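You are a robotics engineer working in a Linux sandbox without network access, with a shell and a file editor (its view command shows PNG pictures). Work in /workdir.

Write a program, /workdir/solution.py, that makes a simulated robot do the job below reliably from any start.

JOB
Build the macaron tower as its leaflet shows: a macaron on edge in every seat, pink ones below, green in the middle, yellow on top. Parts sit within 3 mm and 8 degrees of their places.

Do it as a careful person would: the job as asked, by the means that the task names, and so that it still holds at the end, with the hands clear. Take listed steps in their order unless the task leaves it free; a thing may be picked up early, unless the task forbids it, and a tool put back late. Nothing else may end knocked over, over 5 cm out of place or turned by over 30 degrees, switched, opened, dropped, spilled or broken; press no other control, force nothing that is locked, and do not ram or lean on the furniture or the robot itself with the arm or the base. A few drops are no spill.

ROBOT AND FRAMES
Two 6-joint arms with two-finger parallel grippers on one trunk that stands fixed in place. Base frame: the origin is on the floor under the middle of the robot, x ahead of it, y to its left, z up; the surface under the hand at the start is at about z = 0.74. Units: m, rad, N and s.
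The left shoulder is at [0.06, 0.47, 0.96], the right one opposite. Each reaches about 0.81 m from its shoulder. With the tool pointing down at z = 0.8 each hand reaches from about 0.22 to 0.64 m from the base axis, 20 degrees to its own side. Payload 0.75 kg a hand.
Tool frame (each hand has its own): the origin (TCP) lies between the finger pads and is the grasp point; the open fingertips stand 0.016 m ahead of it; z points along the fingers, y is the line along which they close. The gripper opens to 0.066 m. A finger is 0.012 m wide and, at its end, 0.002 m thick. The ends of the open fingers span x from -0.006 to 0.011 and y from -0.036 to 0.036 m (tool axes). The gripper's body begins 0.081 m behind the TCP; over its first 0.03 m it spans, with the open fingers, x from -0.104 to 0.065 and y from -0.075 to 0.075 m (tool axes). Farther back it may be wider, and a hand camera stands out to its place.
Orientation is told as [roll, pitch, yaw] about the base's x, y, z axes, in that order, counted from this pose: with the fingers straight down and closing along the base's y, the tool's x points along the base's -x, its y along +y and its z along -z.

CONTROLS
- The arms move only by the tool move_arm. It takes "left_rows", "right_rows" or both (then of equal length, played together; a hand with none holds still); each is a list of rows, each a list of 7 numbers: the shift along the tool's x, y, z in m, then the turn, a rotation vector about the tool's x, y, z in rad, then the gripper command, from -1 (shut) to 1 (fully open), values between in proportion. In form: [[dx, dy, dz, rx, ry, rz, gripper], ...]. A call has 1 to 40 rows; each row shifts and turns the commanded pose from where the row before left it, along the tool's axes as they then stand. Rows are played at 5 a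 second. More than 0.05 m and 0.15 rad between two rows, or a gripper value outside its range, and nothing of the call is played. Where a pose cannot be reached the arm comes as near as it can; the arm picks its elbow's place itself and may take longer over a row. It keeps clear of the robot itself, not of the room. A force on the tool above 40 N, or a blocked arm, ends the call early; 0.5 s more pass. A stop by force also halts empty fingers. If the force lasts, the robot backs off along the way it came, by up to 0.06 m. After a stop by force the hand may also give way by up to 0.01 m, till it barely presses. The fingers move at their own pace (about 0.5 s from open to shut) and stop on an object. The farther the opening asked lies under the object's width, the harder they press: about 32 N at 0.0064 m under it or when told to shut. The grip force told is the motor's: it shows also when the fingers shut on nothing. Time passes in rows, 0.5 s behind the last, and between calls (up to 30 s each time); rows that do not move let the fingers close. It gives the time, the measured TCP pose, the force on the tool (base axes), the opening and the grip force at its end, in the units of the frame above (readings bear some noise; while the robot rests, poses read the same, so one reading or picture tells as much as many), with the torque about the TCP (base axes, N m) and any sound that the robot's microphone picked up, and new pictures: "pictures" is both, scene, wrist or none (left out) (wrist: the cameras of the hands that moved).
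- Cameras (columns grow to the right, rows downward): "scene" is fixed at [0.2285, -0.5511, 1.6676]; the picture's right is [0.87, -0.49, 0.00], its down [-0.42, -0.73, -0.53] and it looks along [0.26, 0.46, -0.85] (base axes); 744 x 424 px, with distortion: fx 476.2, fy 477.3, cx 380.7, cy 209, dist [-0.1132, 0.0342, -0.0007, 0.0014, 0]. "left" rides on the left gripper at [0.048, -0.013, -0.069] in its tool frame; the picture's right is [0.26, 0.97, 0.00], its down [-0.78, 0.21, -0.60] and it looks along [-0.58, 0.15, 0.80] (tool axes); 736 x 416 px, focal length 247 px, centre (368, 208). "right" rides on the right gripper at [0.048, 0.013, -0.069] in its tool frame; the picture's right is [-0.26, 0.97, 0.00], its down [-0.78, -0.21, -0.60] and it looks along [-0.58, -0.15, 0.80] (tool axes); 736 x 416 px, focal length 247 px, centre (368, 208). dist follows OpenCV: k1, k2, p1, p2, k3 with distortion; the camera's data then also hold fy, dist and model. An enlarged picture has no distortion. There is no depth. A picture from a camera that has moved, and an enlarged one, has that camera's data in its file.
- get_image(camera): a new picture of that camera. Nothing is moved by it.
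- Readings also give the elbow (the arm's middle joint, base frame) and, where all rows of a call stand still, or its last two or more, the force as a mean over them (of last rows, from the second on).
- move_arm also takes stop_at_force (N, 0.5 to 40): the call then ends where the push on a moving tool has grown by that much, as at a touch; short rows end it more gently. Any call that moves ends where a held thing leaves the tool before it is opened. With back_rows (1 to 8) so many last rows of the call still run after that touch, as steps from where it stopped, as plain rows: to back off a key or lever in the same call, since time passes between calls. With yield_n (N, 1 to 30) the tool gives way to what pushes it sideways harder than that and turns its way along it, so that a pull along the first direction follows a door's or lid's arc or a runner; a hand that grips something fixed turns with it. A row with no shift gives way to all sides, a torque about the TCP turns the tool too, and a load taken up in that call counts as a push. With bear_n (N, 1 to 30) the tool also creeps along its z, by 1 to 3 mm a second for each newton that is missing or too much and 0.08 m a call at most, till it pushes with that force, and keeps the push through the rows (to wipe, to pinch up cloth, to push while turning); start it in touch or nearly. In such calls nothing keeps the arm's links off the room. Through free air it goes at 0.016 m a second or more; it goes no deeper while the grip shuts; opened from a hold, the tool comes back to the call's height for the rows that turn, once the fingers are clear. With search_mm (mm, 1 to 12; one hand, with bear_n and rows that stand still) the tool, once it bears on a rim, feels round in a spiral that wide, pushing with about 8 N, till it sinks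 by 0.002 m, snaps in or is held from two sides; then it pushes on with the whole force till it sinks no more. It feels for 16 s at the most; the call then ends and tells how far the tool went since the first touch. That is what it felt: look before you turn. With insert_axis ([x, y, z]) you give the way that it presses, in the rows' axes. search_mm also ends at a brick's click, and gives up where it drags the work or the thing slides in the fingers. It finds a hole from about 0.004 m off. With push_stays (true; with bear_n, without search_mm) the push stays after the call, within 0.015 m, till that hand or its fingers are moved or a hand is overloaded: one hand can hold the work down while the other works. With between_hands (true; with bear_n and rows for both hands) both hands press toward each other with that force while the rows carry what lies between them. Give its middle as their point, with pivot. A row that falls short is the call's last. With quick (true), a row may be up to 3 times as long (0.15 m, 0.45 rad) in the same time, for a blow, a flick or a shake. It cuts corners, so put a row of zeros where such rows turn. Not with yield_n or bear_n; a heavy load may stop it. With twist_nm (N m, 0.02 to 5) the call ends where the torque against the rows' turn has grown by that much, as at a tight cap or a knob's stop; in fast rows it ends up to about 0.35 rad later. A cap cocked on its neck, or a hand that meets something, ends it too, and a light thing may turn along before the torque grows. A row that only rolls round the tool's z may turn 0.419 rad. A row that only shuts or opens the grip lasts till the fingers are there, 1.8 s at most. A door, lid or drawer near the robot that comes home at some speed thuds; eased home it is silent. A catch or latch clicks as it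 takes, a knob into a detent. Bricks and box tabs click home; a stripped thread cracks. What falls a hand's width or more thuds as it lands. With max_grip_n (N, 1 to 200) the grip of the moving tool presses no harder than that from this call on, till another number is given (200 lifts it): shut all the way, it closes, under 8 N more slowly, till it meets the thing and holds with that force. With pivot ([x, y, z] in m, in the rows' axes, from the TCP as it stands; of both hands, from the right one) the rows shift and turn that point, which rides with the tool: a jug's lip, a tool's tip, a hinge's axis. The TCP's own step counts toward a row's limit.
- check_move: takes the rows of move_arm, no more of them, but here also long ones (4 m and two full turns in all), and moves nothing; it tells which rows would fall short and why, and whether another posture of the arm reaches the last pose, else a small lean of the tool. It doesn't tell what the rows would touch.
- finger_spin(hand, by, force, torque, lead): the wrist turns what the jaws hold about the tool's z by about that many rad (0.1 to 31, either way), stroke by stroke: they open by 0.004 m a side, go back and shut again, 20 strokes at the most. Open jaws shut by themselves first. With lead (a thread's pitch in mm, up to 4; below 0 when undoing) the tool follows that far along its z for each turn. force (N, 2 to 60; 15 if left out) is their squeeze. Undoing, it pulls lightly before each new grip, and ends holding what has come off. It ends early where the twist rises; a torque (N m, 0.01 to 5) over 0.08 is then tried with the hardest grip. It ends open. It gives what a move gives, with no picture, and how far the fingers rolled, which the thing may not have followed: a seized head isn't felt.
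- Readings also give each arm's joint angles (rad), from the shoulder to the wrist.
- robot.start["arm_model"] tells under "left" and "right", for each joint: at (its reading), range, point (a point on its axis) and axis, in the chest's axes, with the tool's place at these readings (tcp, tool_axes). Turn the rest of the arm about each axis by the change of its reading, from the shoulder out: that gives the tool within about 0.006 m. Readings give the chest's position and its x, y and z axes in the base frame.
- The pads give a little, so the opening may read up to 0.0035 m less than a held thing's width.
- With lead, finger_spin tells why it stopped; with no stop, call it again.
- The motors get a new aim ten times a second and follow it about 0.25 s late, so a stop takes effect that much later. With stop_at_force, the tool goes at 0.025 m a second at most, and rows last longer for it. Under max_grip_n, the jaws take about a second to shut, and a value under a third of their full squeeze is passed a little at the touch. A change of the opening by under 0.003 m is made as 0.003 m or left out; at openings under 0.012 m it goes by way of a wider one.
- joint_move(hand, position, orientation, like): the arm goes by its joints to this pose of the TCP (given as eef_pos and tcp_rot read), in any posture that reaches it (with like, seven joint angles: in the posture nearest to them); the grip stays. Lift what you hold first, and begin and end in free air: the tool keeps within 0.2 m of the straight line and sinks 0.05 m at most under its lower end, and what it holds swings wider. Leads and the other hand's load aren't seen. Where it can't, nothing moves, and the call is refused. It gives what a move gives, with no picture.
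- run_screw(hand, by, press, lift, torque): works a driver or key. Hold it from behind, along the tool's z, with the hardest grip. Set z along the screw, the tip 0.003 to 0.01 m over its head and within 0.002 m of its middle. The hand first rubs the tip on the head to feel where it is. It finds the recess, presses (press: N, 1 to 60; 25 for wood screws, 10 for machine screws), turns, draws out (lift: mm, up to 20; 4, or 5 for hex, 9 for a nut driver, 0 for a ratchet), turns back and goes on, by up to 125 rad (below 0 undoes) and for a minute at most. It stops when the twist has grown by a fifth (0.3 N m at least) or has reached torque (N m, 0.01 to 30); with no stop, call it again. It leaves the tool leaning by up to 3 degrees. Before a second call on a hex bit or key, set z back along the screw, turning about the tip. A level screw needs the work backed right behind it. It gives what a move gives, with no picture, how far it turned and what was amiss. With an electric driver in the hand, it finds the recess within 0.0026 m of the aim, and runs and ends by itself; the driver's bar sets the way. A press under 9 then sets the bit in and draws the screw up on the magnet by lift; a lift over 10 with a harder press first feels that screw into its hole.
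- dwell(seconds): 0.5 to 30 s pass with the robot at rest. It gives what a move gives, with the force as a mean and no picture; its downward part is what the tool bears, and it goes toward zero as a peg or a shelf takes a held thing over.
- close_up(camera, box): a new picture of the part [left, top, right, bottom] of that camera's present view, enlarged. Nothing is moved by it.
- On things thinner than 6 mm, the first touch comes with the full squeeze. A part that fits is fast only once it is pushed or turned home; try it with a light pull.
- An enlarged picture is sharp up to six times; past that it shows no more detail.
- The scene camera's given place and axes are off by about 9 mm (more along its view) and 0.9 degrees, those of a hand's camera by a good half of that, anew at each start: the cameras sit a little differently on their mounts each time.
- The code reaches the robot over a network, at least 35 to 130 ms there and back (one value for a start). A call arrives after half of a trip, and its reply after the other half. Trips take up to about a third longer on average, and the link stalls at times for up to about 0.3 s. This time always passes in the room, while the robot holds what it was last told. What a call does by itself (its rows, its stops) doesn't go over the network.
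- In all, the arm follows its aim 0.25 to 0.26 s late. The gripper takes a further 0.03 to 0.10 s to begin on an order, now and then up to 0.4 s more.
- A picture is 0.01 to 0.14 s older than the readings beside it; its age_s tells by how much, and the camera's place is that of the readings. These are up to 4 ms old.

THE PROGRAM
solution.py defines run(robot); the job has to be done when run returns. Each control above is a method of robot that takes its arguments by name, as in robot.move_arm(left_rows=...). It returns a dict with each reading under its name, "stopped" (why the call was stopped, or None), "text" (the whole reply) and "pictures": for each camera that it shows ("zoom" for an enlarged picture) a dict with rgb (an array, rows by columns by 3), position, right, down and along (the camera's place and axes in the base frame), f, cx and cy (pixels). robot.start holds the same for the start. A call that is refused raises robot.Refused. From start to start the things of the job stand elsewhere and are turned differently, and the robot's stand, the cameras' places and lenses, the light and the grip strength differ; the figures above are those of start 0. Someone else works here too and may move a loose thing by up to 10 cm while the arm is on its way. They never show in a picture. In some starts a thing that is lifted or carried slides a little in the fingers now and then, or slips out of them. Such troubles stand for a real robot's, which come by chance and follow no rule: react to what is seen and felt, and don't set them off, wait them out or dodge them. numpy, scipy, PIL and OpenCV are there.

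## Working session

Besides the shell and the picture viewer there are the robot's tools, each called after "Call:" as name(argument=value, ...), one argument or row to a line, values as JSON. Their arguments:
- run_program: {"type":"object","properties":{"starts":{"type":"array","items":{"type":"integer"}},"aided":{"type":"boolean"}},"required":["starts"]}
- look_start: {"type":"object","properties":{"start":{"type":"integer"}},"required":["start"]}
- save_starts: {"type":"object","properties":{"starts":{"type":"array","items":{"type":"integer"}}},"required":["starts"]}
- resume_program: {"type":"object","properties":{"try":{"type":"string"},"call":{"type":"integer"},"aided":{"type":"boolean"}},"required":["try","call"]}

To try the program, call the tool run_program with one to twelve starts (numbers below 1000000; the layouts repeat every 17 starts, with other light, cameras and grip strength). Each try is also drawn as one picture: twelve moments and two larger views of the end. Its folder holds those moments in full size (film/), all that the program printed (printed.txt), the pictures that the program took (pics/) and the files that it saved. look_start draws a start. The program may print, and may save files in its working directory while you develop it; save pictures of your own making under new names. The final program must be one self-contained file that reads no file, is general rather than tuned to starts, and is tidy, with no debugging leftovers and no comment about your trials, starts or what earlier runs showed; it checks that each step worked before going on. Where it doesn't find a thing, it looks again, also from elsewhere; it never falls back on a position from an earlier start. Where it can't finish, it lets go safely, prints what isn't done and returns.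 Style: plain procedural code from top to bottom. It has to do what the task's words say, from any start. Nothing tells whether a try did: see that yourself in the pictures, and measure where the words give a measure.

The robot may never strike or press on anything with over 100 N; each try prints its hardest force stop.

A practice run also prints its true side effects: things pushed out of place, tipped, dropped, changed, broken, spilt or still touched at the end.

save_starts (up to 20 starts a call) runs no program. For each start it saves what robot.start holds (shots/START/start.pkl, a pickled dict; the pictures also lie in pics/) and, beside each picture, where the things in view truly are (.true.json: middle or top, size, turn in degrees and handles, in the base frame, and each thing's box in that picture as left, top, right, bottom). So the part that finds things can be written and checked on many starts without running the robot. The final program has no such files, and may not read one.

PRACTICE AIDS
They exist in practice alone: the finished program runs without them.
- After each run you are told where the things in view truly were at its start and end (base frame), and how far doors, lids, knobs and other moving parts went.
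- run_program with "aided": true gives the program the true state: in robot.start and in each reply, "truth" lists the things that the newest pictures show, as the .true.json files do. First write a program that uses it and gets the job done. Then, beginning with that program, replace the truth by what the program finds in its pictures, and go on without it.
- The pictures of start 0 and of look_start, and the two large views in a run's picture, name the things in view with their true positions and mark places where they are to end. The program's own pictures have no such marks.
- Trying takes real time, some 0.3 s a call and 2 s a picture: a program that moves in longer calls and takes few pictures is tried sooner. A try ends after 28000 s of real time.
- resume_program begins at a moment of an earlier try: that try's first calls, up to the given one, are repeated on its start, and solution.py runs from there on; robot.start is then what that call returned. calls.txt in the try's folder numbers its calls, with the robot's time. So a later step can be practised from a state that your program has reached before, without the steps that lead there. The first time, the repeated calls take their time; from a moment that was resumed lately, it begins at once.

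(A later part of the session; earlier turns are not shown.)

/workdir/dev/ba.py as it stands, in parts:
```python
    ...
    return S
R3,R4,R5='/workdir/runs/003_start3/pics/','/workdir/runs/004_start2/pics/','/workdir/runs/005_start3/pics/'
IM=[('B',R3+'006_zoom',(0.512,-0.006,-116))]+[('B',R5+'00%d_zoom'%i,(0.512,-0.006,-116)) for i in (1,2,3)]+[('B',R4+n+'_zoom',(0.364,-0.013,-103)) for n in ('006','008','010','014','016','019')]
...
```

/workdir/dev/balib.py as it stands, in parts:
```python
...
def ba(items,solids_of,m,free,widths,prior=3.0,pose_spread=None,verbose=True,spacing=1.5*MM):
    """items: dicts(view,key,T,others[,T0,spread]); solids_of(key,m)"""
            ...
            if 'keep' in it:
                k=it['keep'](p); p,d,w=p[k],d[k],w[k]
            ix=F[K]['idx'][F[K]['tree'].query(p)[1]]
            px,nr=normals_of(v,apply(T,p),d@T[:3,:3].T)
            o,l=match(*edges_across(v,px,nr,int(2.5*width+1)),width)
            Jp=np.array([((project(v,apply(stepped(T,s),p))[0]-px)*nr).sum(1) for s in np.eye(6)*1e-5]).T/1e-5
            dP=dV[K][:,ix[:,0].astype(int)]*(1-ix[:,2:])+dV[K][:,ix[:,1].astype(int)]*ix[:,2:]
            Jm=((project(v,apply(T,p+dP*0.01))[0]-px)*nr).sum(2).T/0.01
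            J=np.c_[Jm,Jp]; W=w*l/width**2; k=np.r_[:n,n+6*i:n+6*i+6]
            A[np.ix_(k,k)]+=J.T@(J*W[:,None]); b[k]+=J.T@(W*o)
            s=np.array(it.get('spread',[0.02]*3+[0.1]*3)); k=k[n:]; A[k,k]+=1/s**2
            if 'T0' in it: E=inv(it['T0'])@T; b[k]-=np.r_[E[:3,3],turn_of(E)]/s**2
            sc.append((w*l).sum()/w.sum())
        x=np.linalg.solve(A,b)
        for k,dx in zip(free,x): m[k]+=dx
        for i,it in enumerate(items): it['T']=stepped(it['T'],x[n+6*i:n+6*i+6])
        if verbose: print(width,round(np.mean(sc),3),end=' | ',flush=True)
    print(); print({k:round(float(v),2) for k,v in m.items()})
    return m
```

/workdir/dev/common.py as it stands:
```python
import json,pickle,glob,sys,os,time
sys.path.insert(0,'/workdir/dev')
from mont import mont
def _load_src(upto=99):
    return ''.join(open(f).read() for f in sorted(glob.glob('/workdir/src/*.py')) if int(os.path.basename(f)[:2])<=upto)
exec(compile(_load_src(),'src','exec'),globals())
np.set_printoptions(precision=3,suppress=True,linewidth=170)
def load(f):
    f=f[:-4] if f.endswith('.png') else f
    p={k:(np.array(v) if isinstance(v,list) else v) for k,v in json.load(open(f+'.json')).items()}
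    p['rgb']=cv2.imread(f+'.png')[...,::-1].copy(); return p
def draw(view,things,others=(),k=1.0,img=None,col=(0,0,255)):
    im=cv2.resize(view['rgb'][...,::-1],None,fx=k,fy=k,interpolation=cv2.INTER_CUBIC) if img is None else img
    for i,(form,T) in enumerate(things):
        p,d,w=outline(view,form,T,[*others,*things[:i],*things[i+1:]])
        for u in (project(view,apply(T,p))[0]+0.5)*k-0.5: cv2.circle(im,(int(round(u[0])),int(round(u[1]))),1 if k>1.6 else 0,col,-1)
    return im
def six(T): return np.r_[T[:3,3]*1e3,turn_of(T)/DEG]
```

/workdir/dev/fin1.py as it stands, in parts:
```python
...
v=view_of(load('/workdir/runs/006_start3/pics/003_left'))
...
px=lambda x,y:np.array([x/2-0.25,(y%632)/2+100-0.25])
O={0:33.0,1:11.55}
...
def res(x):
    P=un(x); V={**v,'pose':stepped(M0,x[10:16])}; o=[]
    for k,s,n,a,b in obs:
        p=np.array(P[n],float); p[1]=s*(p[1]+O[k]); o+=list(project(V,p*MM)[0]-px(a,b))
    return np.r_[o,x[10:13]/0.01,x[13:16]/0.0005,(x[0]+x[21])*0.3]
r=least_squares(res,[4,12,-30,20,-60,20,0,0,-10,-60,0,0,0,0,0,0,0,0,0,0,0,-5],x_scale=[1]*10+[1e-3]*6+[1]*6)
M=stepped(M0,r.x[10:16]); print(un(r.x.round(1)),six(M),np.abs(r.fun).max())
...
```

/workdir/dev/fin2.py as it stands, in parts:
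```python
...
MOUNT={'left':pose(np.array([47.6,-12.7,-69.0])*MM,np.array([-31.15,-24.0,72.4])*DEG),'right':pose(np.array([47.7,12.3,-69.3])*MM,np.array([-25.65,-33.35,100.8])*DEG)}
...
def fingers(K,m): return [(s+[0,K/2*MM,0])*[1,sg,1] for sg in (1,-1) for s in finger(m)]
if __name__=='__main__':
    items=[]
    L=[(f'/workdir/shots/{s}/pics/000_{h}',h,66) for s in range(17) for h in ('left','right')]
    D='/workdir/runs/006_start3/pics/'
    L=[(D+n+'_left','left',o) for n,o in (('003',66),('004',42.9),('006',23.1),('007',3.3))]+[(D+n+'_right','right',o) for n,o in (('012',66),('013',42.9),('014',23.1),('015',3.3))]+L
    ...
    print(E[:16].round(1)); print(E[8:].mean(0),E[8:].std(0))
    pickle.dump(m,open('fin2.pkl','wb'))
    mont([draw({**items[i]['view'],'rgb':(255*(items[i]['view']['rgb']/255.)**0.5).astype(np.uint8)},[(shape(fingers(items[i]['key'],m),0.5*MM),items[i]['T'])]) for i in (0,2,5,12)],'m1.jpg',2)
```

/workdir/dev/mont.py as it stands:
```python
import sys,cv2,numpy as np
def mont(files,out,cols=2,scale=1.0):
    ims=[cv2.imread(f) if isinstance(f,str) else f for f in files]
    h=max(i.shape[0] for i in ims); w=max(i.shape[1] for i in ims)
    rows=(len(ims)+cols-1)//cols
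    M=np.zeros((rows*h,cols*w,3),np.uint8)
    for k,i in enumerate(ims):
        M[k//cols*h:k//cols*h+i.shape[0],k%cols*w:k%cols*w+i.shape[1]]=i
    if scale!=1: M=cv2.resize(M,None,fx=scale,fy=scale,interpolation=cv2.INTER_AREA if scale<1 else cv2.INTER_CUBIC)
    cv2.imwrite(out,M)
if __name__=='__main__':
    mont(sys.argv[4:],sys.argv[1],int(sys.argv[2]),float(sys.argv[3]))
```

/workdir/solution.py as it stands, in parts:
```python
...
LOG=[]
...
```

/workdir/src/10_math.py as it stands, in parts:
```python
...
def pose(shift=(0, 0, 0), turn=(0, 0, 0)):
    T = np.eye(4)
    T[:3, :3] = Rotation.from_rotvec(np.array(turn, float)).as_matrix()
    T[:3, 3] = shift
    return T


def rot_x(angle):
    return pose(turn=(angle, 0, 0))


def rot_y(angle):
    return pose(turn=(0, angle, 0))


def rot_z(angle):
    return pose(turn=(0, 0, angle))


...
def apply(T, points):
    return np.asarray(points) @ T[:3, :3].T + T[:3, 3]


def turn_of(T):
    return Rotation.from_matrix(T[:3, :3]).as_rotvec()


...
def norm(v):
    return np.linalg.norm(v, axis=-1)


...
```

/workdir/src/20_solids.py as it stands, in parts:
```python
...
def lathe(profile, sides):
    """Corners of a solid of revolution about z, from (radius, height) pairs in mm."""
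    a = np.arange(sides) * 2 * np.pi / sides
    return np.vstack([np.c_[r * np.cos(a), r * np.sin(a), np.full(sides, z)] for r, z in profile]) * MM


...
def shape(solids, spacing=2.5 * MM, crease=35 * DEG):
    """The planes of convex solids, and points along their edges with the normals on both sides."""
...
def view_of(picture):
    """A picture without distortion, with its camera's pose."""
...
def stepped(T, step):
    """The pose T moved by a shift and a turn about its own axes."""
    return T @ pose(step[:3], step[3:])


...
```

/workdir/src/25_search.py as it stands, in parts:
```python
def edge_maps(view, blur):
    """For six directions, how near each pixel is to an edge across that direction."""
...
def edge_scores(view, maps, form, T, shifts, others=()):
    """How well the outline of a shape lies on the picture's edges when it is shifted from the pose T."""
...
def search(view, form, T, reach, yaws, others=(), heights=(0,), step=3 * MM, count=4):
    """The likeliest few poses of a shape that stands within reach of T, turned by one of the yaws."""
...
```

View /workdir/dev/m1.jpg

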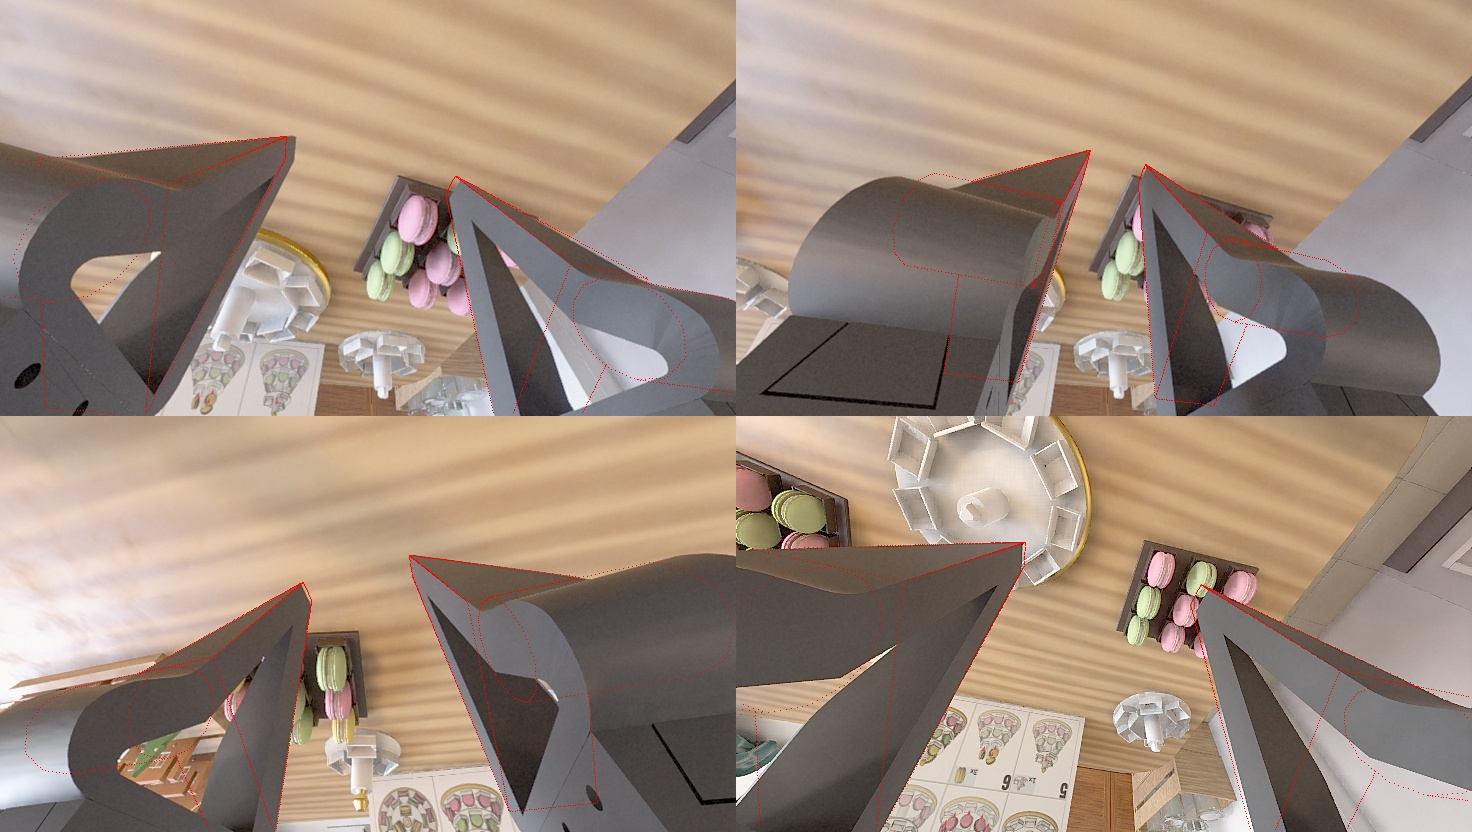

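```bash
cd /workdir/dev; python3 - <<'E'
s=open('balib.py').read()
s=s.replace("k=np.r_[:n,n+6*i:n+6*i+6]","g=it.get('group',i); k=np.r_[:n,n+6*g:n+6*g+6]").replace("it['T']=stepped(it['T'],x[n+6*i:n+6*i+6])","g=it.get('group',i); it['T']=stepped(it['T'],x[n+6*g:n+6*g+6])").replace("x=np.linalg.solve(A,b)","x=np.linalg.solve(A+np.eye(N)*1e-9,b)")
open('balib.py','w').write(s)
s=open('fin1.py').read().replace("x[13:16]/0.0005","x[13:16]/0.01")
s+='''
x=r.x; yi=lambda z: x[20]+(x[17]-x[20])*(16-z)/(16-x[4])
def back(s,k,a,b):
    d=M[:3,:3]@np.r_[(px(a,b)-v['centre'])/v['f'],1]; z=-50
    for _ in range(20):
        t=(s*(O[k]+yi(z))*MM-M[1,3])/d[1]; p=(M[:3,3]+t*d)/MM; z=0.5*z+0.5*p[2]
    return p.round(1).tolist()
print([back(1,0,*a) for a in [(1300,375),(1380,410),(1425,470),(1440,520),(1430,570),(982,630)]])
print([back(-1,0,*a) for a in [(337,597),(245,156),(130,200),(60,290),(38,370)]])
'''
open('fin1.py','w').write(s)
E
python3 fin1.py| sed 's/np.float64//g'
```

```text
{'A': ((5.2), (-0.0), 16), 'B': ((-5.0), (-0.0), 16), 'C': ((15.7), (6.1), (-38.2)), 'E': ((14.9), (8.3), (-58.5)), 'F': ((14.9), (27.4), (-58.5)), 'H': ((-0.8), (1.8), (-2.1)), 'I': ((-20.6), (7.2), (-54.5))} [ 43.801 -16.605 -71.003 -31.152 -23.837  71.63 ] 2.9384386189069005
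[[0.0, 0.8], [-0.7, 0.8], [0.0, -0.3], [0.4, -0.2], [-0.3, -1.6], [0.4, -0.5], [0.2, 0.3], [-0.3, 0.9], [0.2, -0.7], [0.0, 0.4], [-0.5, -0.2], [1.0, -1.0], [0.2, 1.1], [0.5, 0.9], [1.3, -1.2], [-2.0, 0.7], [-0.7, -0.8], [0.2, -0.8], [-0.1, 0.4], [-0.1, 0.5], [0.2, -2.4], [-0.3, 2.9]]
[[21.9, 39.8, -45.0], [23.8, 40.2, -49.3], [22.6, 40.7, -53.3], [20.7, 41.0, -55.8], [17.8, 41.2, -57.9], [-31.6, 40.3, -49.9]]
[[-30.4, -40.6, -52.8], [22.6, -39.9, -46.3], [23.3, -40.5, -51.9], [20.9, -41.0, -55.6], [17.8, -41.2, -57.7]]
```

```bash
cd /workdir/dev; cat > fin3.py <<'E'
from common import *
from balib import *
from fin2 import MOUNT
F0=dict(xa=5.2,xb=-5.0,y0=0,t=1.5,sl=0.111,xc=15.7,wc=20,xd=-34,wd=27,w=27.4,x1=22,x2=23.8,x3=23,x4=20.7,x5=14.9,wb=22,zc=-38.2)
def finger(m):
    yi=lambda z:m['y0']+m['sl']*(16-z)
    wedge=[(m['xa'],yi(16),16),(m['xa'],m['y0']+m['t'],16),(m['xb'],yi(16),16),(m['xb'],m['y0']+m['t'],16),(m['xc'],yi(m['zc']),m['zc']),(m['xc'],m['wc'],m['zc']),(m['xd'],yi(-58),-58),(m['xd'],m['wd'],-58)]
    pr=[(m['xc'],m['zc']),(m['x1'],-45.3),(m['x2'],-49.3),(m['x3'],-53),(m['x4'],-55.8),(m['x5'],-58.5),(-10,-58.5)]
    bul=[(x,y,z) for i,(x,z) in enumerate(pr) for y in (yi(z),m['w'] if i else m['wc'])]
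    return [np.array(wedge)*MM,np.array(bul)*MM]
def fingers(K,m): return [(s+[0,K/2*MM,0])*[1,sg,1] for sg in (1,-1) for s in finger(m)]
keep=lambda p:(p[:,2]>-0.036)|(p[:,0]>0.0165)|(p[:,0]<-0.025)
def calib(vs,m):
    Fs=[shape(fingers(o,m),1.5*MM) for v,o in vs]
    line=np.arange(-12,12.1,1)*MM; sh=np.array([(x,y,z) for x in line for y in line for z in line])
    sc=sum(edge_scores(v,edge_maps(v,3),F,np.eye(4),sh) for (v,o),F in zip(vs,Fs)); return pose(sh[sc.argmax()])
if __name__=='__main__':
    items=[]
    D='/workdir/runs/006_start3/pics/'; E='/workdir/runs/004_start2/pics/'
    G=[[(D+n+'_left','left',o) for n,o in (('003',66),('004',42.9),('006',23.1),('007',3.3))],[(D+n+'_right','right',o) for n,o in (('012',66),('013',42.9),('014',23.1),('015',3.3))],
       [(E+n+'_left','left',o) for n,o in (('004',66),('012',66),('020',33),('021',23.1))]]
    for g in G:
        vs=[({**view_of(load(f)),'pose':MOUNT[h]},o) for f,h,o in g]; T=calib(vs,F0); print(six(T)); k=len(items)
        items+=[dict(view=v,key=o,T=T,T0=np.eye(4),spread=[0.01]*3+[0.02]*3,group=k,keep=keep) for v,o in vs]
    m=ba(items,fingers,F0,[k for k in F0 if k not in('xa','wb')],(8,8,6,5,4,3,3,2,2,1.5,1.5,1,1),prior=5)
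    for it in items[::4]: print(six(inv(it['T'])))
    pickle.dump(m,open('fin2.pkl','wb'))
    mont([draw({**items[i]['view'],'rgb':(255*(items[i]['view']['rgb']/255.)**0.5).astype(np.uint8)},[(shape(fingers(items[i]['key'],m),0.5*MM),items[i]['T'])]) for i in (0,2,5,8,10,7)],'m1.jpg',2)
E
python3 fin3.py| sed 's/np.float64//g'
```

```text
[4. 3. 2. 0. 0. 0.]
[ 6. -3.  2.  0.  0.  0.]
[11.  2. -6.  0.  0.  0.]
8 0.843 | 8 0.863 | 6 0.861 | 5 0.855 | 4 0.843 | 3 0.825 | 3 0.828 | 2 0.795 | 2 0.802 | 1.5 0.775 | 1.5 0.778 | 1 0.69 | 1 0.695 | 
{'xa': 5.2, 'xb': -4.88, 'y0': 1.65, 't': -1.64, 'sl': 0.08, 'xc': 14.65, 'wc': 27.2, 'xd': -33.23, 'wd': 21.58, 'w': 26.36, 'x1': 21.79, 'x2': 24.56, 'x3': 22.96, 'x4': 21.29, 'x5': 19.1, 'wb': 22.0, 'zc': -39.51}
[-3.611 -3.353 -2.86   0.475  0.73  -0.296]
[-5.785  3.062 -2.213 -0.302  1.094  0.072]
[-10.316  -2.07    5.815  -0.028   1.653   0.402]
```

View /workdir/dev/m1.jpg

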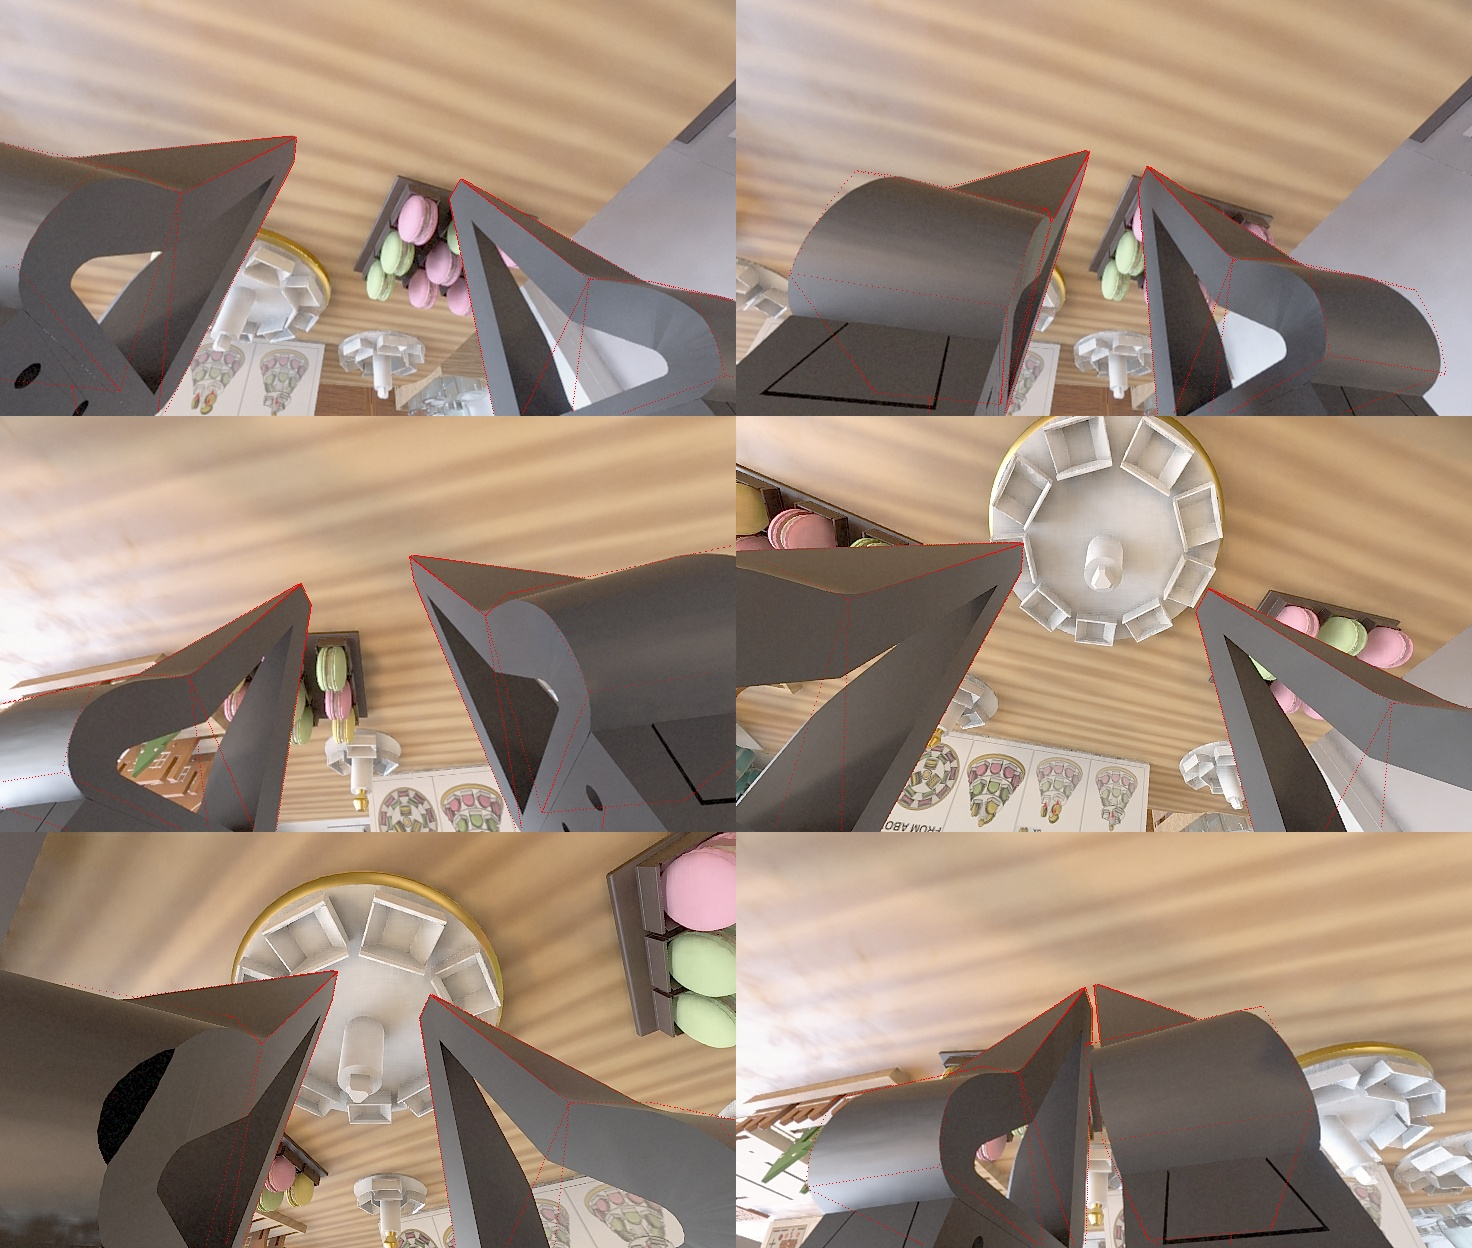

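```bash
cd /workdir/dev; cat > fin4.py <<'E'
from fin3 import *
m=dict(F0,t=1.6,wc=21,xa=9.2,xb=-1,xc=19.7,xd=-30,x1=26,x2=27.8,x3=27,x4=24.7,x5=19)
keep=lambda p:(p[:,2]>-0.036)|(p[:,0]>0.0205)|(p[:,0]<-0.021)
items=[]
D='/workdir/runs/006_start3/pics/'; E='/workdir/runs/004_start2/pics/'
G=[[(D+n+'_left','left',o) for n,o in (('003',66),('004',42.9),('006',23.1),('007',3.3))],[(D+n+'_right','right',o) for n,o in (('012',66),('013',42.9),('014',23.1),('015',3.3))],
   [(E+n+'_left','left',o) for n,o in (('004',66),('012',66),('020',33),('021',23.1))]]
G+=[[(f'/workdir/shots/{s}/pics/000_{h}',h,66)] for s in range(17) for h in ('left','right')]
for g in G:
    vs=[({**view_of(load(f)),'pose':MOUNT[h]},o) for f,h,o in g]; T=calib(vs,m); k=len(items)
    items+=[dict(view=v,key=o,T=T,T0=np.eye(4),spread=[0.01]*3+[0.01]*3,group=k,keep=keep) for v,o in vs]
m=ba(items,fingers,m,[k for k in m if k not in('xa','wb','t','y0')],(6,5,4,3,3,2,2,1.5,1.5,1,1),prior=3)
E=np.array([np.r_[(inv(it['T'])@it['view']['pose'])[:3,3]*1e3-it['view']['pose'][:3,3]*1e3,six(inv(it['T']))[3:]] for it in items])
print(E[[0,4,8]].round(1)); print(E[12:][[4,6,7]].round(1)); print(E[12:].mean(0),E[12:].std(0),np.abs(E).max(0))
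pickle.dump(m,open('fin2.pkl','wb'))
E
python3 fin4.py| sed 's/np.float64//g'
```

```text
6 0.829 | 5 0.865 | 4 0.865 | 3 0.853 | 3 0.854 | 2 0.826 | 2 0.827 | 1.5 0.797 | 1.5 0.806 | 1 0.745 | 1 0.755 | 
{'xa': 9.2, 'xb': -0.93, 'y0': 0.0, 't': 1.6, 'sl': 0.11, 'xc': 19.67, 'wc': 27.13, 'xd': -28.75, 'wd': 24.73, 'w': 26.71, 'x1': 26.95, 'x2': 27.94, 'x3': 27.68, 'x4': 25.71, 'x5': 21.84, 'wb': 22.0, 'zc': -39.18}
[[ 0.9 -3.1 -2.3  0.4 -0.3 -0.3]
 [-1.8  2.8 -2.1 -0.2  0.1  0.1]
 [-6.8 -1.7  5.5 -0.   0.6  0.5]]
[[-7.  -2.   5.5 -0.2  0.7  0.3]
 [ 0.7 -3.3 -2.3  0.3 -0.3 -0.4]
 [-1.7  3.1 -2.  -0.1  0.   0.2]]
[-0.224  0.147 -0.06  -0.075  0.131 -0.031] [4.227 2.979 3.819 0.284 0.345 0.276] [10.585  7.912  8.002  0.668  0.984  0.531]
```

```bash
cd /workdir
cat > src/30_parts.py <<'E'

# ---------------------------------------------------------------- the parts (sizes in mm)

TABLE = 0.74
LEAN = 10 * DEG
MACARON_RADIUS = 20.5 * MM


def pocket(back_height):
    """A seat: x runs along it, y through the macaron's faces, z up from its floor."""
    walls = [np.array([(x, side * y, z) for x in (-20.4, 20.4)
                       for y, z in ((12.35, -3), (15.1, -3), (15.1, height), (12.35, height - 2))]) * MM
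             for side, height in ((-1, back_height), (1, 10.75))]
    ends = [np.array([(side * x, y, z) for y in (-12.35, 12.35)
                      for x, z in ((9.7, 0), (9.7, -3), (20.4, -3), (20.4, 10.75))]) * MM for side in (-1, 1)]
    return walls + ends


def peg(height):
    """The three-cornered peg on a column; one of its long faces looks along x."""
    return np.vstack([apply(rot_z(k * 120 * DEG), np.array([(6 - cut, side * (5.77 - 0.577 * cut), height + z)]) * MM)
                      for cut, z in ((0, 0), (0, 9.5), (1.8, 12)) for k in range(3) for side in (-1, 1)])


def tier(name, count, first, ring, floor, radius, column, solids):
    floors = [rot_z((first + 360 * k / count - 90) * DEG) @ pose((0, ring * MM, floor * MM)) @ rot_x(LEAN)
              for k in range(count)]
    solids = solids + [lathe([(16.1, floor - 3.3), (14, column)], 32)]
    solids += [apply(T, solid) for T in floors for solid in pocket(17.75)]
    return {'name': name, 'shape': shape(solids), 'radius': radius * MM, 'column': column * MM,
            'period': 360 / count * DEG, 'seats': [T @ pose((0, 0, MACARON_RADIUS)) for T in floors]}


BASE = tier('base', 9, 30, 82, 18.4, 107, 68,
            [lathe([(107, 0), (107, 7.7), (103, 12)], 72), lathe([(98.3, 12), (98.3, 15)], 72), peg(68)])
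MIDDLE = tier('middle tier', 6, 0, 58, 6.3, 78, 56, [lathe([(78, 0), (78, 3)], 72), peg(56)])
TOP = tier('top tier', 3, 30, 36, 6.3, 57, 56,
           [lathe([(57.1, 0), (57.1, 3)], 72), lathe([(8, 56), (6, 60)], 24),
            lathe([(6, 60), (10.6, 67.7), (5.3, 77.7)], 24)])


def finger_shape(opening):
    """Both fingers in the tool frame."""
    def inner(z):
        return 0.111 * (16 - z)

    wedge = [(x, y, z) for x, outer, z in ((9.2, 1.6, 16), (-0.9, 1.6, 16), (19.7, 27.1, -39.2), (-28.8, 24.7, -58))
             for y in (inner(z), outer)]
    knuckle = [(x, y, z) for x, z in ((19.7, -39.2), (26.9, -45.3), (27.9, -49.3), (27.7, -53), (25.7, -55.8),
                                      (21.8, -58.5), (-10, -58.5)) for y in (inner(z), 26.7)]
    root = [(x, y, z) for x in (-30, 19) for y in (8, 27) for z in (-58, -81)]
    form = shape([(np.array(solid) * MM + [0, opening / 2, 0]) * [1, side, 1]
                  for side in (1, -1) for solid in (wedge, knuckle, root)], 1.5 * MM)
    x, _, z = form['edges'][:, :3].T
    form['edges'] = form['edges'][(z > -0.036) | ((z > -0.057) & ((x > 0.0205) | (x < -0.021)))]
    return form

E
cat > src/40_arm.py <<'E'

# ---------------------------------------------------------------- the arms

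FINGERS_DOWN = rot_y(np.pi)
LOWER_LIMITS = np.array([-3.05, -1.81, 0.2, -3.05, 0.0, -3.05])
UPPER_LIMITS = np.array([3.05, 1.22, 3.1, 3.05, 2.19, 3.05])
FULL_OPENING = 0.066


def tool_pose(hand, q):
    """Forward kinematics; both arms are counted with the right arm's signs."""
    return (pose(hand['shoulder']) @ rot_z(q[0]) @ rot_y(q[1]) @ pose((0.06, 0, 0.3)) @ rot_y(q[2])
            @ pose((0, 0, 0.3)) @ rot_z(q[3]) @ rot_y(q[4]) @ rot_z(q[5]) @ pose((0, 0, 0.1997)))


def joints_for(hand, T):
    """Inverse kinematics with the elbow up; beyond the arm's length the elbow angle comes out under its limit."""
    wrist = T[:3, 3] - 0.1997 * T[:3, 2] - hand['shoulder']
    upper, kink = np.hypot(0.06, 0.3), np.arctan2(0.06, 0.3)
    bend = np.arccos(np.clip((wrist @ wrist - upper ** 2 - 0.09) / (0.6 * upper), -1, 1))
    waist = np.arctan2(wrist[1], wrist[0])
    lift = np.arctan2(norm(wrist[:2]), wrist[2]) - np.arctan2(0.3 * np.sin(bend), upper + 0.3 * np.cos(bend)) - kink
    M = (rot_z(waist) @ rot_y(lift + bend + kink))[:3, :3].T @ T[:3, :3]
    return np.array([waist, lift, bend + kink, np.arctan2(M[1, 2], M[0, 2]), np.arccos(np.clip(M[2, 2], -1, 1)),
                     np.arctan2(M[2, 1], -M[2, 0])])


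def read_pose(reply, side):
    T = np.eye(4)
    T[:3, :3] = Rotation.from_euler('xyz', reply[side + '_tcp_rot']).as_matrix()
    T[:3, 3] = reply[side + '_eef_pos']
    return T @ FINGERS_DOWN


def new_hand(robot, side):
    start = robot.start
    T = read_pose(start, side)
    return {'robot': robot, 'side': side, 'read': T, 'command': T, 'grip': 1.0, 'opening': start[side + '_opening'],
            'shoulder': np.array(start['chest position']) + start['arm_model'][side]['point'][1],
            'mount': inv(T) @ view_of(start['pictures'][side])['pose'],
            'lag': np.array([[0.005, 0.017, 0.005, 0.005, 0.006, 0.007], [-0.005, -0.005, -0.008, -0.005, -0.003, -0.007]])}


def play(hand, poses, **options):
    """Plays the commanded poses as rows; tells whether all were played."""
    side = hand['side']
    for first in range(0, len(poses), 40):
        rows = []
        for T in poses[first:first + 40]:
            step = inv(hand['command']) @ T
            rows.append([*step[:3, 3].tolist(), *turn_of(step).tolist(), hand['grip']])
            hand['command'] = T
        reply = hand['robot'].move_arm(**{side + '_rows': rows}, **options)
        hand.update(read=read_pose(reply, side), opening=reply[side + '_opening'], reply=reply)
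        if reply['stopped'] or 'out of reach' in reply['text']:
            hand['command'] = hand['read']
            return False
    return True


def rows_between(hand, q_from, q_to, pace):
    """Commanded poses along a straight line in joint space; pace 1 is the fastest that rows allow."""
    line = [tool_pose(hand, q_from + (q_to - q_from) * t) for t in np.linspace(0, 1, 9)]
    steps = [inv(a) @ b for a, b in zip(line, line[1:])]
    count = int(np.ceil(8 * max(max(norm(s[:3, 3]) / 0.046, norm(turn_of(s)) / 0.14) for s in steps) / pace + 1e-6))
    return [tool_pose(hand, q_from + (q_to - q_from) * k / count) for k in range(1, count + 1)]


def nudge(hand, q_goal, pace=0.2):
    """One move of the joints' readings to q_goal, with each joint's lag taken up beforehand."""
    q = joints_for(hand, hand['read'])
    moving = np.abs(q_goal - q) > [0.0007, 0.0007, 0.001, 0.002, 0.002, 0.004]
    way = (q_goal > q).astype(int)
    lag = np.where(moving, hand['lag'][way, range(6)], hand['lag'].mean(0))
    poses = rows_between(hand, q - lag, q_goal - lag, pace)
    played = play(hand, poses)
    if played:
        hand['lag'][way, range(6)] += moving * (joints_for(hand, hand['read']) - q_goal)
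    return played

E
cat > dev/e6.py <<'E'

import pickle
def run(robot):
    H={s:new_hand(robot,s) for s in ('left','right')}; LOG=[]
    def rec(h,tag,goal=None,pic=True):
        r=robot.get_image(camera=h['side']) if pic else None
        if pic and not LOG: print(r.keys(),r['text'])
        LOG.append(dict(tag=tag,side=h['side'],read=h['read'],cmd=h['command'],goal=goal,lag=h['lag'].copy(),opening=h['opening'],pic=r and r['pictures'][h['side']],truth=r and r['truth']))
    def goto(h,T): play(h,rows_between(h,joints_for(h,h['command']),joints_for(h,T),0.9))
    B=np.array([t for t in robot.start['truth'] if t['name']=='tower base'][0]['centre'])
    goto(H['right'],pose((0.3,-0.35,1.0))@FINGERS_DOWN)
    rng=np.random.default_rng(0)
    for s in ('left','right'):
        h=H[s]; az=np.arctan2(*(B-h['shoulder'])[1::-1])
        for k in range(10):
            while True:
                T=pose((B[0],B[1],rng.uniform(0.88,0.93)),np.r_[rng.uniform(-0.3,0.3,2),0])@rot_z(az-2.6+k*0.55)@FINGERS_DOWN@pose((0.01,rng.uniform(-0.05,0.05),0))
                q=joints_for(h,T)
                if (q>LOWER_LIMITS+0.25).all() and (q<UPPER_LIMITS-0.08).all(): break
            goto(h,T); rec(h,'big',T)
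        T=pose((B[0],B[1],0.88))@rot_z(az)@FINGERS_DOWN@pose((0.02,0,0)); goto(h,T)
        for d in [(0,0,0),(0,0,0),(0,3,0),(0,3,0),(0,-2,0),(0,-2,0),(0,-3,0),(3,0,0),(2,0,0),(-2,0,0),(-3,0,0),(0,0,-3),(0,0,-3),(0,0,2),(0,0,20),(0,0,-20)]:
            T=T@pose(np.array(d)*MM); nudge(h,joints_for(h,T)); rec(h,'small %s'%(d,),T)
        goto(h,pose((0.3,0.35*(1 if s=='left' else -1),1.0))@FINGERS_DOWN)
    pickle.dump(LOG,open('log.pkl','wb'))
E
cat src/*.py dev/e6.py > solution.py
```

```text
(no output)
```

Call:
run_program(
  starts=[2],
  aided=true,
)

```text
start 2: the program ran to its end; ended at 96 s after 109 calls; force stops 0; side effects: none; picture: runs/009_start2/film.png
truly, at the start (base frame, m): tower base middle [0.364, -0.013, 0.78], turned -103.0 degrees; middle tier middle [0.694, 0.295, 0.774], turned 144.0 degrees; top tier middle [0.637, -0.168, 0.779], turned -116.0 degrees; macaron middle [0.383, 0.292, 0.768], turned -178.0 degrees; macaron middle [0.386, 0.188, 0.768], turned -179.0 degrees; macaron middle [0.43, 0.242, 0.768], turned -178.0 degrees; macaron middle [0.475, 0.295, 0.768], turned -178.0 degrees; macaron middle [0.476, 0.243, 0.768], turned -178.0 degrees; macaron middle [0.413, -0.266, 0.768], turned 168.0 degrees; macaron middle [0.469, -0.225, 0.768], turned 168.0 degrees; macaron middle [0.448, -0.327, 0.768], turned 168.0 degrees; macaron middle [0.493, -0.336, 0.768], turned 168.0 degrees; macaron middle [0.384, 0.24, 0.768], turned -178.0 degrees; macaron middle [0.432, 0.19, 0.768], turned -178.0 degrees; macaron middle [0.478, 0.191, 0.768], turned -178.0 degrees; macaron middle [0.424, -0.215, 0.768], turned 168.0 degrees
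truly, at the end (base frame, m): tower base middle [0.364, -0.013, 0.78], turned -103.0 degrees; middle tier middle [0.694, 0.295, 0.774], turned 144.0 degrees; top tier middle [0.637, -0.168, 0.779], turned -116.0 degrees; macaron middle [0.386, 0.188, 0.768], turned -179.0 degrees; macaron middle [0.413, -0.266, 0.768], turned 168.0 degrees; macaron middle [0.469, -0.225, 0.768], turned 168.0 degrees; macaron middle [0.448, -0.327, 0.768], turned 168.0 degrees; macaron middle [0.493, -0.336, 0.768], turned 168.0 degrees; macaron middle [0.432, 0.19, 0.768], turned -178.0 degrees; macaron middle [0.478, 0.191, 0.768], turned -178.0 degrees; macaron middle [0.424, -0.215, 0.768], turned 168.0 degrees; macaron middle [0.458, -0.276, 0.768], turned 168.0 degrees; macaron middle [0.503, -0.285, 0.768], turned 168.0 degrees; macaron middle [0.403, -0.317, 0.768], turned 168.0 degrees; macaron middle [0.514, -0.234, 0.768], turned 168.0 degrees; chocolate fence middle [0.422, -0.432, 0.764], turned -90.0 degrees
dict_keys(['stopped', 'text', 'taken', 'truth', 'pictures']) taken
```

```bash
cd /workdir/dev; cat > an6.py <<'E'
from common import *
run=sys.argv[1]; s=run.split('start')[1]
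L=pickle.load(open(f'/workdir/runs/{run}/log.pkl','rb'))
class R: start=pickle.load(open(f'/workdir/shots/{s}/start.pkl','rb'))
H={k:new_hand(R,k) for k in ('left','right')}
for k,h in H.items():
    h['given']=h['mount']; v={**view_of(R.start['pictures'][k]),'pose':h['mount']}; F=finger_shape(0.066)
    line=np.arange(-14,14.1,1)*MM; sh=np.array([(x,y,z) for x in line for y in line for z in line])
    T=pose(sh[edge_scores(v,edge_maps(v,3),F,np.eye(4),sh).argmax()])
    T,sc,_=fit([v],F,T,[0.005]*3+[0.006]*3,widths=(6,5,4,3,2,1.5,1,1)); h['mount']=inv(T)@h['mount']; print(six(T),sc)
out=[]
for l in L:
    h=H[l['side']]; t=[t for t in l['truth'] if t['name']=='tower base'][0]; B=pose((*t['centre'][:2],0.74))@rot_z(t['yaw']*DEG)
    v=view_of(l['pic']); read=v['pose']@inv(h['given']); v['pose']=read@h['mount']; oth=[(F,read)]
    if not l['tag'].startswith('small') or not out[-1][0].startswith('small'): c=search(v,BASE['shape'],B,0.03,np.arange(-4,5,4)*DEG,oth,heights=(-0.008,0,0.008),count=2)
    else: c=[T]
    T,sc,sd=max([fit([v],BASE['shape'],C,[0.02]*3+[0.1]*3,oth) for C in c],key=lambda r:r[1])
    true=B@inv(T)@read
    e=lambda a,b:np.r_[(a-b)[:3,3]*1e3,turn_of(a@inv(b))/DEG].round(1)
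    dq=(joints_for(h,true)-joints_for(h,read))*1e3
    print(l['side'][0],l['tag'][:18].ljust(18),'%.2f'%sc,'true-read',e(true,read),'dq',dq.round().astype(int),'read-goal',six(inv(l['goal'])@l['read'])[:3].round(1) if l['tag']!='big' else '')
    out.append((l['tag'],l['side'],read,true))
pickle.dump(out,open('an6_%s.pkl'%s,'wb')); print(L[25]['lag']*1e3,L[-1]['lag']*1e3)
E
head -c 600 ../runs/009_start2/printed.txt; python3 an6.py 009_start2
```

```text
dict_keys(['stopped', 'text', 'taken', 'truth', 'pictures']) taken
[ 6.296  2.665 -5.604  0.304 -0.474 -0.211] 0.8648236870591487
[ 1.998 -1.911  2.104 -0.274  0.2   -0.285] 0.7718962805720636
l big                0.76 true-read [-5.  -2.8  1.4 -2.2  0.6 -0.1] dq [  0 -20  32 -30 -38   3] read-goal 
l big                0.70 true-read [-2.6 -5.1  6.6 -1.7  0.1  0.2] dq [ -3 -12   5 -23 -14   4] read-goal 
l big                0.76 true-read [-5.2 -5.1  0.6 -2.   1.4 -0.7] dq [  2 -11  16 -40 -24  13] read-goal 
l big                0.78 true-read [-1.8 -5.4  4.5 -2.4  0.9 -0. ] dq [  5  -8   7 -42 -19  17] read-goal 
l big                0.77 true-read [-3.8 -4.8  0.5 -2.6  2.  -0.8] dq [  8 -16  26 -50 -32  20] read-goal 
l big                0.76 true-read [-2.5 -4.4  2.7 -2.8  1.4 -0.3] dq [  9 -17  27 -50 -36  24] read-goal 
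l big                0.70 true-read [-3.4 -4.   0.1 -2.4  2.3 -0.9] dq [  9 -20  28 -53 -31  16] read-goal 
l big                0.65 true-read [-1.4 -5.5  6.4 -2.   1.6  0. ] dq [  7   4 -24 -44   6  10] read-goal 
l big                0.78 true-read [-3.4 -2.   1.8 -2.6  1.  -0.1] dq [  6 -23  37 -41 -48  15] read-goal 
l big                0.79 true-read [-5.7 -2.3  0.  -2.7  1.5 -0.7] dq [  4 -33  56 -41 -58  12] read-goal 
l small (0, 0, 0)    0.76 true-read [-2.9 -4.5  1.7 -2.7  1.6 -0.2] dq [  9 -13  20 -51 -31  22] read-goal [-1.2  0.   0.7]
l small (0, 0, 0)    0.77 true-read [-2.9 -4.5  1.7 -2.8  1.7 -0.2] dq [ 10 -14  21 -52 -32  23] read-goal [1.1 0.2 1.4]
l small (0, 3, 0)    0.76 true-read [-2.9 -4.2  1.8 -2.8  1.6 -0.3] dq [ 10 -16  24 -51 -33  24] read-goal [1.5 0.6 1. ]
l small (0, 3, 0)    0.78 true-read [-2.9 -4.6  1.5 -2.8  1.6 -0.2] dq [  9 -13  21 -52 -32  23] read-goal [-0.5 -0.6 -1. ]
l small (0, -2, 0)   0.76 true-read [-2.8 -4.3  2.  -2.8  1.6 -0.2] dq [ 10 -16  23 -51 -33  23] read-goal [-0.8  0.3 -2.6]
l small (0, -2, 0)   0.76 true-read [-2.6 -4.4  1.6 -2.8  1.7 -0.2] dq [ 10 -14  21 -52 -32  24] read-goal [-0.4  0.9 -3. ]
l small (0, -3, 0)   0.77 true-read [-2.8 -4.5  1.8 -2.8  1.7 -0.2] dq [ 10 -14  21 -52 -31  24] read-goal [-1.5 -1.   1. ]
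l small (3, 0, 0)    0.76 true-read [-2.8 -4.8  1.7 -2.8  1.7 -0.2] dq [ 10 -12  18 -52 -30  24] read-goal [ 0.6 -0.4  1.3]
l small (2, 0, 0)    0.78 true-read [-2.7 -4.6  1.7 -2.8  1.7 -0.2] dq [ 10 -12  18 -52 -30  24] read-goal [0.3 1.3 0.8]
l small (-2, 0, 0)   0.76 true-read [-2.3 -4.   1.9 -2.9  1.6 -0.1] dq [ 11 -16  24 -52 -35  23] read-goal [0.3 0.1 1.8]
l small (-3, 0, 0)   0.77 true-read [-2.9 -4.3  1.5 -2.8  1.7 -0.2] dq [ 10 -15  23 -52 -33  23] read-goal [ 0.1 -1.   1.1]
l small (0, 0, -3)   0.76 true-read [-2.8 -4.7  1.8 -2.8  1.7 -0.3] dq [ 10 -13  18 -52 -30  24] read-goal [1.1 2.1 1.7]
l small (0, 0, -3)   0.76 true-read [-2.7 -4.8  1.6 -2.7  1.7 -0.3] dq [ 10 -11  17 -51 -29  23] read-goal [0.6 1.8 1.9]
l small (0, 0, 2)    0.77 true-read [-2.9 -4.1  1.3 -2.7  1.7 -0.3] dq [ 10 -14  23 -51 -32  23] read-goal [ 0.4 -1.2 -1. ]
l small (0, 0, 20)   0.77 true-read [-2.5 -4.4  1.6 -2.8  1.7 -0.2] dq [ 10 -13  20 -53 -31  25] read-goal [-2.9 -0.6  0.3]
l small (0, 0, -20)  0.77 true-read [-2.7 -4.3  1.6 -2.8  1.7 -0.2] dq [ 10 -14  22 -52 -32  23] read-goal [-0.1 -0.6 -1.8]
r big                0.74 true-read [-0.8 -7.4 -0.8 -0.2  0.6  3.8] dq [-15  -9  17  24  15 -89] read-goal 
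r big                0.74 true-read [ 0.5 -6.8  1.5  1.4  0.5  3.9] dq [-18  -7  14  25  18 -91] read-goal 
r big                0.74 true-read [ 2.1 -8.2  0.3 -0.1  2.1  4.1] dq [-20 -14  27  28  11 -88] read-goal 
r big                0.71 true-read [ 3.1 -6.4  1.1  0.3  1.5  4.1] dq [-20   9 -17  26  36 -86] read-goal 
r big                0.72 true-read [ 2.2 -4.   1.8  0.7  1.4  4. ] dq [-15  18 -34  21  45 -76] read-goal 
r big                0.73 true-read [ 2.2 -2.6  2.7  1.   1.3  3.8] dq [-16  16 -31  23  46 -77] read-goal 
r big                0.74 true-read [ 1.2 -1.5  2.9  0.9  1.1  3.8] dq [-14  14 -30  23  47 -76] read-goal 
r big                0.74 true-read [-0.7 -2.5  2.3  0.2  2.8  3.7] dq [-10  18 -35  23  48 -76] read-goal 
r big                0.74 true-read [-1.4 -3.6  1.1 -1.   2.   3.5] dq [ -9   9 -20  20  44 -77] read-goal 
r big                0.75 true-read [-1.1 -5.3  1.2 -0.4  1.3  4. ] dq [-10   4 -12  19  37 -77] read-goal 
r small (0, 0, 0)    0.75 true-read [ 1.6 -4.4  0.1 -0.7  2.2  3.5] dq [-16  15 -27  24  45 -83] read-goal [ 0.8 -1.8  5.3]
r small (0, 0, 0)    0.75 true-read [ 1.9 -4.1  0.8 -0.6  2.2  3.5] dq [-17  14 -28  25  44 -83] read-goal [-0.2 -1.1 -1.5]
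r small (0, 3, 0)    0.75 true-read [ 2.7 -4.3  1.3 -0.3  2.1  3.5] dq [-18  12 -26  26  41 -85] read-goal [1.3 0.7 1. ]
r small (0, 3, 0)    0.74 true-read [ 2.1 -4.1  0.7 -0.6  2.1  3.6] dq [-17  14 -27  26  43 -85] read-goal [-2.5  0.7 -6.4]
r small (0, -2, 0)   0.75 true-read [ 2.2 -3.9  1.1 -0.5  2.2  3.5] dq [-17  14 -28  25  43 -85] read-goal [3.  1.  0.1]
r small (0, -2, 0)   0.76 true-read [ 1.7 -4.5  0.8 -0.6  2.2  3.5] dq [-17  14 -27  25  45 -83] read-goal [ 2.  -0.2  2.5]
r small (0, -3, 0)   0.74 true-read [ 1.9 -3.9  0.7 -0.6  2.1  3.5] dq [-16  15 -29  25  45 -83] read-goal [ 0.1 -0.5  1.9]
r small (3, 0, 0)    0.76 true-read [ 1.8 -3.9  0.7 -0.6  2.1  3.5] dq [-16  14 -27  24  43 -82] read-goal [-0.  -0.7  3.9]
r small (2, 0, 0)    0.76 true-read [ 1.8 -4.1  0.8 -0.6  2.1  3.5] dq [-17  13 -26  25  43 -83] read-goal [-0.8 -0.5 -0.6]
r small (-2, 0, 0)   0.74 true-read [ 2.2 -4.2  0.7 -0.6  2.   3.5] dq [-17  14 -27  23  43 -83] read-goal [-2.6 -0.3 -1.2]
r small (-3, 0, 0)   0.74 true-read [ 2.  -3.9  0.8 -0.5  2.1  3.5] dq [-16  15 -30  24  45 -83] read-goal [-0.6 -0.  -1.6]
r small (0, 0, -3)   0.75 true-read [ 1.9 -4.1  0.7 -0.5  2.1  3.5] dq [-16  14 -27  25  43 -83] read-goal [-1.1 -0.8  0.7]
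r small (0, 0, -3)   0.75 true-read [ 1.8 -4.1  0.7 -0.6  2.1  3.5] dq [-16  14 -28  24  44 -82] read-goal [-0.6 -0.5 -1.6]
r small (0, 0, 2)    0.75 true-read [ 2.  -4.1  0.9 -0.5  2.1  3.6] dq [-17  14 -27  25  43 -84] read-goal [-0.   0.9  1.4]
r small (0, 0, 20)   0.75 true-read [ 2.  -4.1  0.6 -0.5  2.1  3.5] dq [-17  14 -27  25  43 -84] read-goal [-0.3  0.4 -0.4]
r small (0, 0, -20)  0.74 true-read [ 1.8 -3.9  0.7 -0.5  2.1  3.5] dq [-16  14 -27  25  42 -82] read-goal [-1.3  0.4  1.1]
[[  6.156  23.579   7.639   6.017   5.338   8.435]
 [ -6.898  -1.781 -16.539   0.152  -3.071  -5.347]] [[  6.387  31.408  -7.999   1.719   9.5     7.373]
 [ -6.335   2.423 -19.914  -0.761   7.479  -2.511]]
```

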